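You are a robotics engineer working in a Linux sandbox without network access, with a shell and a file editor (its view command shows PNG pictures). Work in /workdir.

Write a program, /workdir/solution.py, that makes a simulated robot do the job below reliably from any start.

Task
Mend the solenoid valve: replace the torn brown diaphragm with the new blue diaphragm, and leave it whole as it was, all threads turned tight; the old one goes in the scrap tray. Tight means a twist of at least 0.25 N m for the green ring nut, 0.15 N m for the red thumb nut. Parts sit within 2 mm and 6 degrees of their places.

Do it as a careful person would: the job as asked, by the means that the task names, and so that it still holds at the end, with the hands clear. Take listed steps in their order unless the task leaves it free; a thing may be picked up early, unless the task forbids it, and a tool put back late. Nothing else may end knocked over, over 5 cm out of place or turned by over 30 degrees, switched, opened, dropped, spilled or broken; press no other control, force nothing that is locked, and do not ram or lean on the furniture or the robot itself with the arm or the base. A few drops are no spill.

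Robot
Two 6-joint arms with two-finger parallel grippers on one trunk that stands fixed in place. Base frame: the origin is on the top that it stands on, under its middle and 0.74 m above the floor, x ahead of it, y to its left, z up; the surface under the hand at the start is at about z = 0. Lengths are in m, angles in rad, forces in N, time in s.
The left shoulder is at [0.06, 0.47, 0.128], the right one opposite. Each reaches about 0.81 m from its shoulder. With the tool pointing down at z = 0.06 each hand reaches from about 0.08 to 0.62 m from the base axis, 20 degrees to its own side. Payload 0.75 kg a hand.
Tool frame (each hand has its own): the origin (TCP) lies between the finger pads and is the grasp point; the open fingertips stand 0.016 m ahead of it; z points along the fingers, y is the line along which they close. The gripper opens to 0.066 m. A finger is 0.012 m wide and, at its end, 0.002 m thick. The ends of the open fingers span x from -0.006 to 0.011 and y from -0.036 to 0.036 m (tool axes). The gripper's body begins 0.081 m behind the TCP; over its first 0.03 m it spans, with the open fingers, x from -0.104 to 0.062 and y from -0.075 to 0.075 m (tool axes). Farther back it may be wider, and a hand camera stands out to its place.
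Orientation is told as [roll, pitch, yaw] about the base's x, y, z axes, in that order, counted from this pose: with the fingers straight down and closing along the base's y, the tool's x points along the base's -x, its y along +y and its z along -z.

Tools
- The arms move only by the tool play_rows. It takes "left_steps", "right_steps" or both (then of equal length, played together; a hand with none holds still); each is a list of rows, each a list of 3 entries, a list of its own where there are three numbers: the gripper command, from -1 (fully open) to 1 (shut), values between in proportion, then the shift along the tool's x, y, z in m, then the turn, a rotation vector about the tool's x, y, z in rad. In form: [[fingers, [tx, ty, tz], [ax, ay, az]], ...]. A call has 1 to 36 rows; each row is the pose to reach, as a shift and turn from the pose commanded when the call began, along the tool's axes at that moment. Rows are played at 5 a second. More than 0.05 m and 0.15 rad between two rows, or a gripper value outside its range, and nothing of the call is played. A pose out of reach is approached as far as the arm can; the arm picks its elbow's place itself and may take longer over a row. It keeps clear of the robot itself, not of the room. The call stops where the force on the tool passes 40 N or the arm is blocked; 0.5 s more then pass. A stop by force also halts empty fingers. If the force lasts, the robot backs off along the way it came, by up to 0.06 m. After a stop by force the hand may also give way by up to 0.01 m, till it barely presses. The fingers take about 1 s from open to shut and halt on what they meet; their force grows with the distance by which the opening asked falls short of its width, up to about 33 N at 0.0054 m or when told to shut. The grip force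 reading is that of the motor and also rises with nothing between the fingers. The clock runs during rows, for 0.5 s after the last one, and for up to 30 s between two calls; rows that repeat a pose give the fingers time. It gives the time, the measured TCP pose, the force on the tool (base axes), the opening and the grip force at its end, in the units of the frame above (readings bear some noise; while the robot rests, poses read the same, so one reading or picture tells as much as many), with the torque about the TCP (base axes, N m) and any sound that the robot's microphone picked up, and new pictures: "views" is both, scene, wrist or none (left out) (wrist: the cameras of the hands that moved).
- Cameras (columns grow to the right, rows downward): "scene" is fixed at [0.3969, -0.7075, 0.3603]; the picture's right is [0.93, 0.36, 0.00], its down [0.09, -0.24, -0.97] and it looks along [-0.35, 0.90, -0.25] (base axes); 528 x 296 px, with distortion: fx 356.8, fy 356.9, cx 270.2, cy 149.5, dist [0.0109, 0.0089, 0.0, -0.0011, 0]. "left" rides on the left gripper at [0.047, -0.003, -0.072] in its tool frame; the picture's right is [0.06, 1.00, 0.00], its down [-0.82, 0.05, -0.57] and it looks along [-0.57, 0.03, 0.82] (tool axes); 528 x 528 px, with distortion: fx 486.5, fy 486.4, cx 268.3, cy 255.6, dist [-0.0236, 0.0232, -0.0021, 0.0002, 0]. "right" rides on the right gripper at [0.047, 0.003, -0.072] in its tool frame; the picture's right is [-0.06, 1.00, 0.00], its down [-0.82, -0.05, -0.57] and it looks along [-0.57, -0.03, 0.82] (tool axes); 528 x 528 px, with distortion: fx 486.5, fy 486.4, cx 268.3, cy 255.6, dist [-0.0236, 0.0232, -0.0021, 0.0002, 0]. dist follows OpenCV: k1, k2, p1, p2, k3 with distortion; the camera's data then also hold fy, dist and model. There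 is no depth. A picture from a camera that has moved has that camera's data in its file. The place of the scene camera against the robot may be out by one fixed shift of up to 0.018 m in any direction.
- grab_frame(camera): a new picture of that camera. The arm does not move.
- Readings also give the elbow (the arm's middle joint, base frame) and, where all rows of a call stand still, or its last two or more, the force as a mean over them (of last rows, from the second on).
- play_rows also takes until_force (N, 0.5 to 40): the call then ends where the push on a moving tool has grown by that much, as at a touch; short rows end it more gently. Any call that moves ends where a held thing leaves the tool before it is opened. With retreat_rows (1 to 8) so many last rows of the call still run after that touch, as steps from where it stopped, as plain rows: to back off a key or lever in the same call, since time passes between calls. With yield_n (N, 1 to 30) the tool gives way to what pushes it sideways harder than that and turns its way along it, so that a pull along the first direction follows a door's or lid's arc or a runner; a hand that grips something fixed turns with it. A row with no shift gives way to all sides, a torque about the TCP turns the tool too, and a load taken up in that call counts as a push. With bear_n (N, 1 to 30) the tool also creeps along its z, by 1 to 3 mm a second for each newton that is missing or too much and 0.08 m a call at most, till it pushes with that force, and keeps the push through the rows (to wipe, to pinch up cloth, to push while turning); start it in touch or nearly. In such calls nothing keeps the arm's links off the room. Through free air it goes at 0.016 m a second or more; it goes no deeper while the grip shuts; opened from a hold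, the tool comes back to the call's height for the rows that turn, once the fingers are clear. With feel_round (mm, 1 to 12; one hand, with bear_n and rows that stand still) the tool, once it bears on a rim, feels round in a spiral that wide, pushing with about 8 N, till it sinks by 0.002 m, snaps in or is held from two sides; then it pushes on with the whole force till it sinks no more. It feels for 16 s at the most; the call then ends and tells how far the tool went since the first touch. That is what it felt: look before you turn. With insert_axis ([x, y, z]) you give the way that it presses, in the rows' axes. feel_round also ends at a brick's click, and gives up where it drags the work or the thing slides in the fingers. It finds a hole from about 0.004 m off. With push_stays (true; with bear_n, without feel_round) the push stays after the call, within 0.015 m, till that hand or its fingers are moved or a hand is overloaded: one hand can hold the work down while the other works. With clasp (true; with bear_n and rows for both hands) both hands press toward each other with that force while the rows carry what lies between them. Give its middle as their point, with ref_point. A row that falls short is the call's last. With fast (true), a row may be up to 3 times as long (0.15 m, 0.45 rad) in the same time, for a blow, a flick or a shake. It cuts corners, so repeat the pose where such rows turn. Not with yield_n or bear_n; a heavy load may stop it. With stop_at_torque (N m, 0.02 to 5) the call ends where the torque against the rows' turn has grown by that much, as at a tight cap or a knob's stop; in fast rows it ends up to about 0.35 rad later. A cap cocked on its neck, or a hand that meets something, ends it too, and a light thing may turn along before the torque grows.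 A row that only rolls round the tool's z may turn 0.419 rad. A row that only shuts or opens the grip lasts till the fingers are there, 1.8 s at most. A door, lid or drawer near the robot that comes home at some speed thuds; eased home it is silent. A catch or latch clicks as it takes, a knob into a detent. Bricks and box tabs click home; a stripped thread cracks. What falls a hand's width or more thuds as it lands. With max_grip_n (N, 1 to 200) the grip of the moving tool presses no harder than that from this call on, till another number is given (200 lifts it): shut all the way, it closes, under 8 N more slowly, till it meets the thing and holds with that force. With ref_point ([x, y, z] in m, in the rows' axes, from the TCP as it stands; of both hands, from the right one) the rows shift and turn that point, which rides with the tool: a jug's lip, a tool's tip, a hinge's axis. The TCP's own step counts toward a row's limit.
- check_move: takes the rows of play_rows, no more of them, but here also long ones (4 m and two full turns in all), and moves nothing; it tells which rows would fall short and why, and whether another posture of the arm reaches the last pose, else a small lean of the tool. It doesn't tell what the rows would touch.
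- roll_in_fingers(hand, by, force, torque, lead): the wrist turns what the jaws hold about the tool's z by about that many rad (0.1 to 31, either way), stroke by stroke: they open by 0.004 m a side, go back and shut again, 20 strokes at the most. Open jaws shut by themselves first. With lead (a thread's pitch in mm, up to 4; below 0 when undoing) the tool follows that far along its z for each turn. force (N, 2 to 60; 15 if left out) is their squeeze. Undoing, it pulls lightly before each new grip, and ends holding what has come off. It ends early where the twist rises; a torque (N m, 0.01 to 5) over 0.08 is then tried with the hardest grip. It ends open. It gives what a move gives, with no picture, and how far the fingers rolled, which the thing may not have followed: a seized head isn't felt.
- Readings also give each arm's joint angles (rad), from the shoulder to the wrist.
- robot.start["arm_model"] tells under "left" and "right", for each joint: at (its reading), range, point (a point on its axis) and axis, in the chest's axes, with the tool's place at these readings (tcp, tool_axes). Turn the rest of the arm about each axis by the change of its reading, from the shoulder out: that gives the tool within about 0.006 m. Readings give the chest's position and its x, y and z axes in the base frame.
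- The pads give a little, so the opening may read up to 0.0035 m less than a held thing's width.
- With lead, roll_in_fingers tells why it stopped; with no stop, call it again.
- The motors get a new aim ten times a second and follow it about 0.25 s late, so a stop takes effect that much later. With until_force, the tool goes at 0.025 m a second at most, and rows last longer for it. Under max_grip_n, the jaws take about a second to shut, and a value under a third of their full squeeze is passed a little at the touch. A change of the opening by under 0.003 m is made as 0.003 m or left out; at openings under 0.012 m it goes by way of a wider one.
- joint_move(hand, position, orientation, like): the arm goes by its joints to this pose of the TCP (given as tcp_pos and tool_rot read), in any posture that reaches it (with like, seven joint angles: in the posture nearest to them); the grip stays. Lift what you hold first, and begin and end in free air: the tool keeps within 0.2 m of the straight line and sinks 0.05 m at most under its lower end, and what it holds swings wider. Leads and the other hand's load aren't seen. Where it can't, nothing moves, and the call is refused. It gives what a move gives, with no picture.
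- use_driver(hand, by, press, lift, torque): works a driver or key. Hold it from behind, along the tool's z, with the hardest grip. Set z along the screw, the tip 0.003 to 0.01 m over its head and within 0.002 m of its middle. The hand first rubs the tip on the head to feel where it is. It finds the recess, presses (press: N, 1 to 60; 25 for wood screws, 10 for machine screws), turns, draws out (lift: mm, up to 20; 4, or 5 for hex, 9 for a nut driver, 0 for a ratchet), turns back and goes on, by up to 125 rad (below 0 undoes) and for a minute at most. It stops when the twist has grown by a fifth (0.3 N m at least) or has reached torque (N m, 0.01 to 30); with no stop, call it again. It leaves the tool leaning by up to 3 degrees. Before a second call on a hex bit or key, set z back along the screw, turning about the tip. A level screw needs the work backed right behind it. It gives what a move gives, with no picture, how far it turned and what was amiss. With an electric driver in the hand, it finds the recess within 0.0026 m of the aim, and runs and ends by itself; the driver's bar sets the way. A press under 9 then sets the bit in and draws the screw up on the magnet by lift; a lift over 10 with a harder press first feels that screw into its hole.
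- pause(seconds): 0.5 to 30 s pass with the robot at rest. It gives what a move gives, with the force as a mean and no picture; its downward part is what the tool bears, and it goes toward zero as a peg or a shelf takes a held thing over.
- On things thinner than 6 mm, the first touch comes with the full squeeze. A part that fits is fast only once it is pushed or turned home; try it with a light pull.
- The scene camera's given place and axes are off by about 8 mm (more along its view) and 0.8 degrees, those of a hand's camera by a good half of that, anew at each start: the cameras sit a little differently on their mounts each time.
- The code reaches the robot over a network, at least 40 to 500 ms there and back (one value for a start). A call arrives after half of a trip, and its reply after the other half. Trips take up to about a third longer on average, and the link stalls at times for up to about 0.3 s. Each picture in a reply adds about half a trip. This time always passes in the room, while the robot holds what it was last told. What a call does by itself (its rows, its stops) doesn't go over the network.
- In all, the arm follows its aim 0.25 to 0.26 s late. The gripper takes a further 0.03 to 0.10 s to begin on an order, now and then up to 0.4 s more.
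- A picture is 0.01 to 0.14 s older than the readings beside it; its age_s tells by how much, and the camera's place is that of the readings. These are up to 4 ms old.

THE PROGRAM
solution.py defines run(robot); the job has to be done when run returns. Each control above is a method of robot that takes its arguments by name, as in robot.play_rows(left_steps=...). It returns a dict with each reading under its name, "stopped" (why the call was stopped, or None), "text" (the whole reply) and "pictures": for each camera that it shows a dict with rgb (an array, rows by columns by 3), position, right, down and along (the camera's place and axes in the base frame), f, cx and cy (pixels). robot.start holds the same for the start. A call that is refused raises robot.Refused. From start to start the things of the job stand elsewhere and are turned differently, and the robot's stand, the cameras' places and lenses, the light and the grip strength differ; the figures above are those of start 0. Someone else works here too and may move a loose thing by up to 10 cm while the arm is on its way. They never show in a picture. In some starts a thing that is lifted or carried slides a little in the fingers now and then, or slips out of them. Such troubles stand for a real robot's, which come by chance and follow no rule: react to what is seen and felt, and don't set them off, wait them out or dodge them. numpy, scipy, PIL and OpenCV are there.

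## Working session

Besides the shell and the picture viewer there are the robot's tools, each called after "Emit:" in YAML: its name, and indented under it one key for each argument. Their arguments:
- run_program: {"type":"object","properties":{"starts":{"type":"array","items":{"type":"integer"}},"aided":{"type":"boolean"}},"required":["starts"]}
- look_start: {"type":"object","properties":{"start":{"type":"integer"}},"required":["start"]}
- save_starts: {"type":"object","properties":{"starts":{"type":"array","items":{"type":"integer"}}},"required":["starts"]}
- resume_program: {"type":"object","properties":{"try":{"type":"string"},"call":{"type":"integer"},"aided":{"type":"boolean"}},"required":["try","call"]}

Start 0 reads:
time_s: 0.0
left_tcp_pos: [0.3083, 0.1756, 0.2821]
left_tool_rot: [0.01, 0.007, 0.0]
left_ft_force: [0.3, -0.1, 0.7]
left_moment: [-0.01, -0.02, -0.01]
left_width: 0.066
left_grasp_force: 0.0
left_joint angles: [0.871, 0.117, 0.0, 1.241, 0.0, 1.796, 0.869]
left_elbow: [0.1209, 0.3979, 0.419]
right_tcp_pos: [0.2738, -0.0972, 0.2816]
right_tool_rot: [-0.012, 0.007, 0.0]
right_ft_force: [0.2, 0.0, -1.0]
right_moment: [0.04, -0.04, 0.0]
right_width: 0.066
right_grasp_force: 0.0
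right_joint angles: [1.049, 0.297, 0.0, 0.99, 0.002, 1.869, 1.049]
right_elbow: [0.132, -0.344, 0.3971]
chest position: [-0.0002, 0.0, 0.1279]
chest axes: [[1.0, -0.0002, 0.0], [0.0002, 1.0, 0.0], [0.0, 0.0, 1.0]]
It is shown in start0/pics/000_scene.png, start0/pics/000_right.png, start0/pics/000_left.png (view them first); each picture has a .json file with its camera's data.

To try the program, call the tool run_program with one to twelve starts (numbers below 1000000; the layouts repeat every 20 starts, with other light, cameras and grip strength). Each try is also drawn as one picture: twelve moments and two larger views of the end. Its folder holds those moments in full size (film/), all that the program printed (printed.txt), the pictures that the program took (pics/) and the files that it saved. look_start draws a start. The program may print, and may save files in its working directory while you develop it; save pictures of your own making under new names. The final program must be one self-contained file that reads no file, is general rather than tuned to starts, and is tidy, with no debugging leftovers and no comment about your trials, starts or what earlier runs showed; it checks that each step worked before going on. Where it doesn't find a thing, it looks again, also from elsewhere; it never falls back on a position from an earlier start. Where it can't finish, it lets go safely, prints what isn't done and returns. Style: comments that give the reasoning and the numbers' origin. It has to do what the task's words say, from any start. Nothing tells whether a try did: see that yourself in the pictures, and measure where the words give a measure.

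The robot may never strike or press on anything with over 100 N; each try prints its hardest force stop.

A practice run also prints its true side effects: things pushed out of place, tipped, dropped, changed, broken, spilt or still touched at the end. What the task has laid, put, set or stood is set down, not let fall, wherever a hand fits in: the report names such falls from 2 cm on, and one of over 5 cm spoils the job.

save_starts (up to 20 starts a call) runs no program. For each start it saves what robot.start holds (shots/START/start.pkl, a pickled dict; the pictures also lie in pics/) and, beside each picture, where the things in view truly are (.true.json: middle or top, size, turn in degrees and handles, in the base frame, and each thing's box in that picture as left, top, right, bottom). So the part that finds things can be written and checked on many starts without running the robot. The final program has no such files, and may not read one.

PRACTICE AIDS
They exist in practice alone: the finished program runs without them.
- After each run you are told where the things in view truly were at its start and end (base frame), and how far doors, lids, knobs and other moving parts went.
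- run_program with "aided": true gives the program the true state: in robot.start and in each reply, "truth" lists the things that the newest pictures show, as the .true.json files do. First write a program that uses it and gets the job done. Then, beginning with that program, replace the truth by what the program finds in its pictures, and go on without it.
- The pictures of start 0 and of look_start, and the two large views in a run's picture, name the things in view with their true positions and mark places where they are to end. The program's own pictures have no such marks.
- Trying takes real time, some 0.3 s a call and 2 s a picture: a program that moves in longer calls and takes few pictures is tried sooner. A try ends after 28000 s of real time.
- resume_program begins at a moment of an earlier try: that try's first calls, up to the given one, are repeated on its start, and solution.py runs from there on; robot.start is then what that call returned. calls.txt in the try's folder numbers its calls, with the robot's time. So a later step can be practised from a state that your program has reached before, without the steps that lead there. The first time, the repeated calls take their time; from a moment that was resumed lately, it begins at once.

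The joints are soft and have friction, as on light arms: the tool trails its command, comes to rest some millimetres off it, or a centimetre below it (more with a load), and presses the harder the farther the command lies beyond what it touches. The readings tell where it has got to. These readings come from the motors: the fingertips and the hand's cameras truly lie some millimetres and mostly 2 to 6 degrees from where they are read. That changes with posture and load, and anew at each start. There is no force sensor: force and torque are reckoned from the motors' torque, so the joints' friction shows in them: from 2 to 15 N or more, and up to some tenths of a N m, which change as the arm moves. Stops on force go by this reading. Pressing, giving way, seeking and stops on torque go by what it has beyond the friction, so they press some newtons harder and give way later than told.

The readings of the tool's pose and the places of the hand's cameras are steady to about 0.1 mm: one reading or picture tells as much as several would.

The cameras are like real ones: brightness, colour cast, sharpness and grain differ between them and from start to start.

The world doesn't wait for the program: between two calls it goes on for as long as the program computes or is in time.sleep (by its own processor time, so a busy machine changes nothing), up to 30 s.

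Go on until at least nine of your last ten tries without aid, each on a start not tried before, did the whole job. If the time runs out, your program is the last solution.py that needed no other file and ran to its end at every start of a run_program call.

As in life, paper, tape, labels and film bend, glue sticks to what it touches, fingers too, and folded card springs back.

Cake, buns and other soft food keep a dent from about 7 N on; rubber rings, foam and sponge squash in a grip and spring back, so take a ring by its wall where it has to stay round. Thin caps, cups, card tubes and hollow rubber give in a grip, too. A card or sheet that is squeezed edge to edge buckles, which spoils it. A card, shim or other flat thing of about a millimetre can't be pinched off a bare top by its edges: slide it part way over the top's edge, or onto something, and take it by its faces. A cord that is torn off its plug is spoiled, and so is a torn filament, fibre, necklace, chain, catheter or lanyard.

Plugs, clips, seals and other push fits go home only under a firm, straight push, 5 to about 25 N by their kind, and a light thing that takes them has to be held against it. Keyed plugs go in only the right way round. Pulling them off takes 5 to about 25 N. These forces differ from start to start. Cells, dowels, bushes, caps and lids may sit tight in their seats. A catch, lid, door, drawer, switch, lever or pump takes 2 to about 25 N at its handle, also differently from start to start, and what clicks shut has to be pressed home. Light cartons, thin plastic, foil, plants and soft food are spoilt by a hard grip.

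```bash
cd /workdir; ls -laR . | head -60; cat start0/pics/*.json; nproc; free -g; python -V
```

```text
.:
total 16
drwxr-xr-x  4 agent agent 4096 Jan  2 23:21 .
drwxr-xr-x 22 root  root  4096 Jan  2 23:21 ..
drwxr-xr-x  2 agent agent 4096 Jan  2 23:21 pics
drwxr-xr-x  3 agent agent 4096 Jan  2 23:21 start0

./pics:
total 8
drwxr-xr-x 2 agent agent 4096 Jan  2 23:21 .
drwxr-xr-x 4 agent agent 4096 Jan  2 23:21 ..

./start0:
total 12
drwxr-xr-x 3 agent agent 4096 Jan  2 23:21 .
drwxr-xr-x 4 agent agent 4096 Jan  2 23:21 ..
drwxr-xr-x 2 agent agent 4096 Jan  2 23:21 pics

./start0/pics:
total 912
drwxr-xr-x 2 agent agent   4096 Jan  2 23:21 .
drwxr-xr-x 3 agent agent   4096 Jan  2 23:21 ..
-rw-r--r-- 1 agent agent    273 Jan  1  1970 000_left.json
-rw-r--r-- 1 agent agent 268495 Jan  1  1970 000_left.png
-rw-r--r-- 1 agent agent    278 Jan  1  1970 000_right.json
-rw-r--r-- 1 agent agent 382549 Jan  1  1970 000_right.png
-rw-r--r-- 1 agent agent    271 Jan  1  1970 000_scene.json
-rw-r--r-- 1 agent agent 255617 Jan  1  1970 000_scene.png
{"position": [0.2607, 0.1731, 0.354], "right": [-0.0585, 0.9983, 0.011], "down": [0.821, 0.0418, 0.5693], "along": [0.5678, 0.0423, -0.822], "f": 486.5, "cx": 268.3, "cy": 255.6, "fy": 486.4, "dist": [-0.0236, 0.0232, -0.0021, 0.0002, 0], "model": "radial", "age_s": 0.086}{"position": [0.2264, -0.093, 0.3533], "right": [0.0608, 0.998, -0.0119], "down": [0.8209, -0.0432, 0.5694], "along": [0.5678, -0.0444, -0.8219], "f": 486.5, "cx": 268.3, "cy": 255.6, "fy": 486.4, "dist": [-0.0236, 0.0232, -0.0021, 0.0002, 0], "model": "radial", "age_s": 0.087}{"position": [0.3969, -0.7075, 0.3603], "right": [0.933, 0.3598, 0.0], "down": [0.0916, -0.2376, -0.967], "along": [-0.3479, 0.9023, -0.2546], "f": 356.8, "cx": 270.2, "cy": 149.5, "fy": 356.9, "dist":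 [0.0109, 0.0089, 0.0, -0.0011, 0], "model": "radial", "age_s": 0.074}2
               total        used        free      shared  buff/cache   available
Mem:               3           0           3           0           0           3
Swap:              0           0           0
Python 3.13.15
```

View /workdir/start0/pics/000_scene.png

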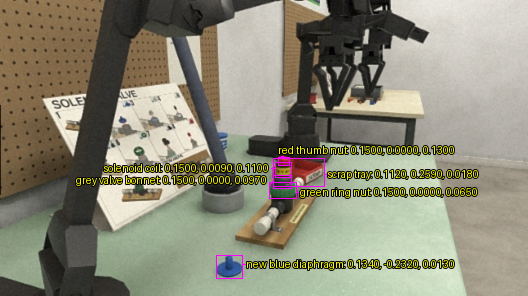

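View /workdir/start0/pics/000_right.png

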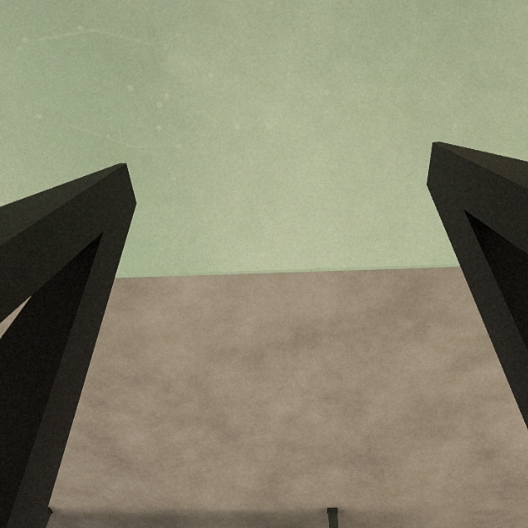

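View /workdir/start0/pics/000_left.png

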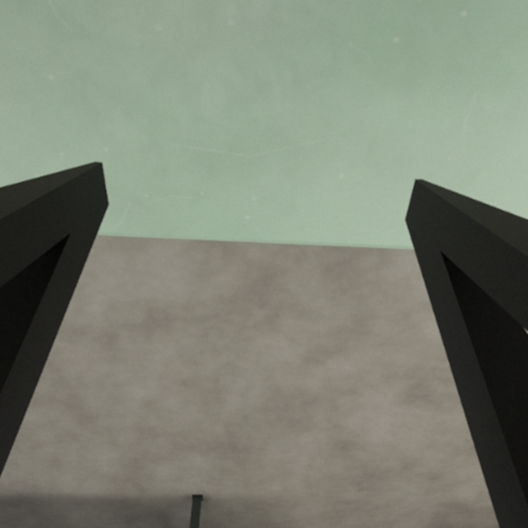

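Emit:
save_starts:
  starts: [0,1,2,3,4,5,6,7,8,9,10,11,12,13,14,15,16,17,18,19]

```text
shots/0: start.pkl, pics/000_scene.true.json, pics/000_right.true.json, pics/000_left.true.json
shots/1: start.pkl, pics/000_scene.true.json, pics/000_right.true.json, pics/000_left.true.json
shots/2: start.pkl, pics/000_scene.true.json, pics/000_right.true.json, pics/000_left.true.json
shots/3: start.pkl, pics/000_scene.true.json, pics/000_right.true.json, pics/000_left.true.json
shots/4: start.pkl, pics/000_scene.true.json, pics/000_right.true.json, pics/000_left.true.json
shots/5: start.pkl, pics/000_scene.true.json, pics/000_right.true.json, pics/000_left.true.json
shots/6: start.pkl, pics/000_scene.true.json, pics/000_right.true.json, pics/000_left.true.json
shots/7: start.pkl, pics/000_scene.true.json, pics/000_right.true.json, pics/000_left.true.json
shots/8: start.pkl, pics/000_scene.true.json, pics/000_right.true.json, pics/000_left.true.json
shots/9: start.pkl, pics/000_scene.true.json, pics/000_right.true.json, pics/000_left.true.json
shots/10: start.pkl, pics/000_scene.true.json, pics/000_right.true.json, pics/000_left.true.json
shots/11: start.pkl, pics/000_scene.true.json, pics/000_right.true.json, pics/000_left.true.json
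shots/12: start.pkl, pics/000_scene.true.json, pics/000_right.true.json, pics/000_left.true.json
shots/13: start.pkl, pics/000_scene.true.json, pics/000_right.true.json, pics/000_left.true.json
shots/14: start.pkl, pics/000_scene.true.json, pics/000_right.true.json, pics/000_left.true.json
shots/15: start.pkl, pics/000_scene.true.json, pics/000_right.true.json, pics/000_left.true.json
shots/16: start.pkl, pics/000_scene.true.json, pics/000_right.true.json, pics/000_left.true.json
shots/17: start.pkl, pics/000_scene.true.json, pics/000_right.true.json, pics/000_left.true.json
shots/18: start.pkl, pics/000_scene.true.json, pics/000_right.true.json, pics/000_left.true.json
shots/19: start.pkl, pics/000_scene.true.json, pics/000_right.true.json, pics/000_left.true.json
```

Emit:
look_start:
  start: 1

```text
time_s: 0.0
left_tcp_pos: [0.3218, 0.1487, 0.2813]
left_tool_rot: [0.011, 0.009, 0.0]
left_ft_force: [0.4, 0.5, 0.2]
left_moment: [0.02, 0.0, 0.03]
left_width: 0.0661
left_grasp_force: 0.1
left_joint angles: [0.887, 0.232, 0.0, 1.087, 0.0, 1.838, 0.887]
left_elbow: [0.14, 0.3719, 0.406]
right_tcp_pos: [0.2722, -0.1016, 0.2816]
right_tool_rot: [-0.012, 0.007, 0.002]
right_ft_force: [-0.2, 0.5, 0.6]
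right_moment: [0.04, 0.01, 0.04]
right_width: 0.0661
right_grasp_force: 0.0
right_joint angles: [1.049, 0.276, 0.0, 1.021, 0.0, 1.859, 1.047]
right_elbow: [0.1299, -0.3489, 0.3998]
chest position: [0.0, -0.0001, 0.1279]
chest axes: [[1.0, 0.0004, 0.0], [-0.0004, 1.0, 0.0], [0.0, 0.0, 1.0]]
pictures: runs/002_start1/pics/000_scene.png, runs/002_start1/pics/000_right.png, runs/002_start1/pics/000_left.png
```

```bash
cd /workdir; cat shots/0/pics/*.true.json; echo; python -c "
import pickle,pprint
d=pickle.load(open('shots/0/start.pkl','rb'))
for k,v in d.items():
    if k=='pictures':
        for c,p in v.items(): print(c,{a:(b if a!='rgb' else b.shape) for a,b in p.items()})
    else: print(k,':',v)
"; pip list 2>/dev/null
```

```text
{"time_s": 0.0, "things": [{"name": "new blue diaphragm", "centre": [0.134, -0.232, 0.013], "size": [0.044, 0.044, 0.026], "yaw": -95.0, "tilt": 0, "foot_top_z": [0.0, 0.026]}, {"name": "grey valve bonnet", "centre": [0.15, 0.0, 0.097], "size": [0.052, 0.052, 0.071], "yaw": 90.0, "tilt": 0, "foot_top_z": [0.061, 0.132]}, {"name": "solenoid coil", "centre": [0.15, 0.009, 0.11], "size": [0.052, 0.031, 0.026], "yaw": 90.0, "tilt": 0, "foot_top_z": [0.097, 0.123]}, {"name": "green ring nut", "centre": [0.15, 0.0, 0.065], "size": [0.061, 0.061, 0.018], "yaw": 90.0, "tilt": 0, "foot_top_z": [0.056, 0.074]}, {"name": "red thumb nut", "centre": [0.15, 0.0, 0.13], "size": [0.025, 0.024, 0.013], "yaw": 90.0, "tilt": 0, "foot_top_z": [0.123, 0.136]}, {"name": "scrap tray", "centre": [0.112, 0.259, 0.018], "size": [0.12, 0.11, 0.035], "yaw": 74.0, "tilt": 0, "foot_top_z": [0.0, 0.035]}]}{"time_s": 0.0, "things": [{"name": "new blue diaphragm", "centre": [0.134, -0.232, 0.013], "size": [0.044, 0.044, 0.026], "yaw": -95.0, "tilt": 0, "foot_top_z": [0.0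, 0.026]}, {"name": "grey valve bonnet", "centre": [0.15, 0.0, 0.097], "size": [0.052, 0.052, 0.071], "yaw": 90.0, "tilt": 0, "foot_top_z": [0.061, 0.132]}, {"name": "solenoid coil", "centre": [0.15, 0.009, 0.11], "size": [0.052, 0.031, 0.026], "yaw": 90.0, "tilt": 0, "foot_top_z": [0.097, 0.123]}, {"name": "green ring nut", "centre": [0.15, 0.0, 0.065], "size": [0.061, 0.061, 0.018], "yaw": 90.0, "tilt": 0, "foot_top_z": [0.056, 0.074]}, {"name": "red thumb nut", "centre": [0.15, 0.0, 0.13], "size": [0.025, 0.024, 0.013], "yaw": 90.0, "tilt": 0, "foot_top_z": [0.123, 0.136]}, {"name": "scrap tray", "centre": [0.112, 0.259, 0.018], "size": [0.12, 0.11, 0.035], "yaw": 74.0, "tilt": 0, "foot_top_z": [0.0, 0.035]}]}{"time_s": 0.0, "things": [{"name": "new blue diaphragm", "centre": [0.134, -0.232, 0.013], "size": [0.044, 0.044, 0.026], "yaw": -95.0, "tilt": 0, "foot_top_z": [0.0, 0.026], "box": [216, 255, 242, 278]}, {"name": "grey valve bonnet", "centre": [0.15, 0.0, 0.097], "size": [0.052, 0.052, 0.071], "yaw": 90.0, "tilt": 0, "foot_top_z": [0.061, 0.132], "box": [273, 175, 291, 188]}, {"name": "solenoid coil", "centre": [0.15, 0.009, 0.11], "size": [0.052, 0.031, 0.026], "yaw": 90.0, "tilt": 0, "foot_top_z": [0.097, 0.123], "box": [275, 162, 291, 177]}, {"name": "green ring nut", "centre": [0.15, 0.0, 0.065], "size": [0.061, 0.061, 0.018], "yaw": 90.0, "tilt": 0, "foot_top_z": [0.056, 0.074], "box": [269, 182, 296, 198]}, {"name": "red thumb nut", "centre": [0.15, 0.0, 0.13], "size": [0.025, 0.024, 0.013], "yaw": 90.0, "tilt": 0, "foot_top_z": [0.123, 0.136], "box": [278, 157, 289, 165]}, {"name": "scrap tray", "centre": [0.112, 0.259, 0.018], "size": [0.12, 0.11, 0.035], "yaw": 74.0, "tilt": 0, "foot_top_z": [0.0, 0.035], "box": [273, 158, 324, 186]}]}
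stopped : None
text : time_s: 0.0
left_tcp_pos: [0.3083, 0.1756, 0.2821]
left_tool_rot: [0.01, 0.007, 0.0]
left_ft_force: [0.3, -0.1, 0.7]
left_moment: [-0.01, -0.02, -0.01]
left_width: 0.066
left_grasp_force: 0.0
left_joint angles: [0.871, 0.117, 0.0, 1.241, 0.0, 1.796, 0.869]
left_elbow: [0.1209, 0.3979, 0.419]
right_tcp_pos: [0.2738, -0.0972, 0.2816]
right_tool_rot: [-0.012, 0.007, 0.0]
right_ft_force: [0.2, 0.0, -1.0]
right_moment: [0.04, -0.04, 0.0]
right_width: 0.066
right_grasp_force: 0.0
right_joint angles: [1.049, 0.297, 0.0, 0.99, 0.002, 1.869, 1.049]
right_elbow: [0.132, -0.344, 0.3971]
chest position: [-0.0002, 0.0, 0.1279]
chest axes: [[1.0, -0.0002, 0.0], [0.0002, 1.0, 0.0], [0.0, 0.0, 1.0]]
time_s : 0.0
left_tcp_pos : [0.3083, 0.1756, 0.2821]
left_tool_rot : [0.01, 0.007, 0.0]
left_ft_force : [0.3, -0.1, 0.7]
left_moment : [-0.01, -0.02, -0.01]
left_width : 0.066
left_grasp_force : 0.0
left_joint angles : [0.871, 0.117, 0.0, 1.241, 0.0, 1.796, 0.869]
left_elbow : [0.1209, 0.3979, 0.419]
right_tcp_pos : [0.2738, -0.0972, 0.2816]
right_tool_rot : [-0.012, 0.007, 0.0]
right_ft_force : [0.2, 0.0, -1.0]
right_moment : [0.04, -0.04, 0.0]
right_width : 0.066
right_grasp_force : 0.0
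right_joint angles : [1.049, 0.297, 0.0, 0.99, 0.002, 1.869, 1.049]
right_elbow : [0.132, -0.344, 0.3971]
chest position : [-0.0002, 0.0, 0.1279]
chest axes : [[1.0, -0.0002, 0.0], [0.0002, 1.0, 0.0], [0.0, 0.0, 1.0]]
scene {'position': array([ 0.3969, -0.7075,  0.3603]), 'right': array([0.933 , 0.3598, 0.    ]), 'down': array([ 0.0916, -0.2376, -0.967 ]), 'along': array([-0.3479,  0.9023, -0.2546]), 'f': 356.8, 'cx': 270.2, 'cy': 149.5, 'fy': 356.9, 'dist': array([ 0.0109,  0.0089,  0.    , -0.0011,  0.    ]), 'model': 'radial', 'age_s': 0.074, 'rgb': (296, 528, 3)}
right {'position': array([ 0.2264, -0.093 ,  0.3533]), 'right': array([ 0.0608,  0.998 , -0.0119]), 'down': array([ 0.8209, -0.0432,  0.5694]), 'along': array([ 0.5678, -0.0444, -0.8219]), 'f': 486.5, 'cx': 268.3, 'cy': 255.6, 'fy': 486.4, 'dist': array([-0.0236,  0.0232, -0.0021,  0.0002,  0.    ]), 'model': 'radial', 'age_s': 0.087, 'rgb': (528, 528, 3)}
left {'position': array([0.2607, 0.1731, 0.354 ]), 'right': array([-0.0585,  0.9983,  0.011 ]), 'down': array([0.821 , 0.0418, 0.5693]), 'along': array([ 0.5678,  0.0423, -0.822 ]), 'f': 486.5, 'cx': 268.3, 'cy': 255.6, 'fy': 486.4, 'dist': array([-0.0236,  0.0232, -0.0021,  0.0002,  0.    ]), 'model': 'radial', 'age_s': 0.086, 'rgb': (528, 528, 3)}
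arm_model : {'left': {'at': [0.8704, 0.11746, 0.00017, 1.24128, 0.0, 1.79594, 0.8697], 'range': [[-3.05433, 3.05433], [-1.81514, 1.22173], [0.0, 0.0], [0.03491, 3.10669], [-3.05433, 3.05433], [-1.8326, 2.19911], [-3.05433, 3.05433]], 'point': [[0.06, 0.47, -0.048], [0.06, 0.47, 0.0], [0.06, 0.47, 0.0], [0.1208, 0.3979, 0.291], [0.2468, 0.2484, 0.3331], [0.3098, 0.1736, 0.3541], [0.3089, 0.1747, 0.2494]], 'axis': [[0.0, 0.0, -1.0], [0.7646, 0.6445, 0.0], [0.0, 0.0, 0.0], [0.7646, 0.6445, 0.0], [-0.6301, 0.7475, -0.2104], [0.7646, 0.6445, 0.0], [0.0085, -0.0102, 0.9999]], 'slides': [False, False, False, False, False, False, False], 'tcp': [0.3082, 0.1757, 0.1544], 'tool_axes': [[-1.0, -0.0001, 0.0078], [0.0, 0.9999, 0.0102], [-0.0078, 0.0102, -0.9999]]}, 'right': {'at': [1.04982, 0.2974, 0.0, 0.98943, 0.00175, 1.86907, 1.04929], 'range': [[-3.05433, 3.05433], [-1.81514, 1.22173], [0.0, 0.0], [0.03491, 3.10669], [-3.05433, 3.05433], [-1.8326, 2.19911], [-3.05433, 3.05433]], 'point': [[0.06, -0.47, -0.048], [0.06, -0.47, 0.0], [0.06, -0.47, 0.0], [0.1321, -0.3444, 0.2694], [0.2277, -0.1779, 0.3255], [0.2755, -0.0946, 0.3535], [0.2746, -0.0958, 0.2487]], 'axis': [[0.0, 0.0, 1.0], [-0.8673, 0.4978, 0.0], [0.0, 0.0, 0.0], [-0.8673, 0.4978, 0.0], [0.4778, 0.8326, 0.2802], [-0.8675, 0.4974, 0.0017], [-0.0085, -0.0115, -0.9999]], 'slides': [False, False, False, False, False, False, False], 'tcp': [0.2738, -0.0969, 0.1537], 'tool_axes': [[-1.0, -0.0002, 0.0077], [-0.0003, 0.9999, -0.0115], [-0.0077, -0.0115, -0.9999]]}}
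```

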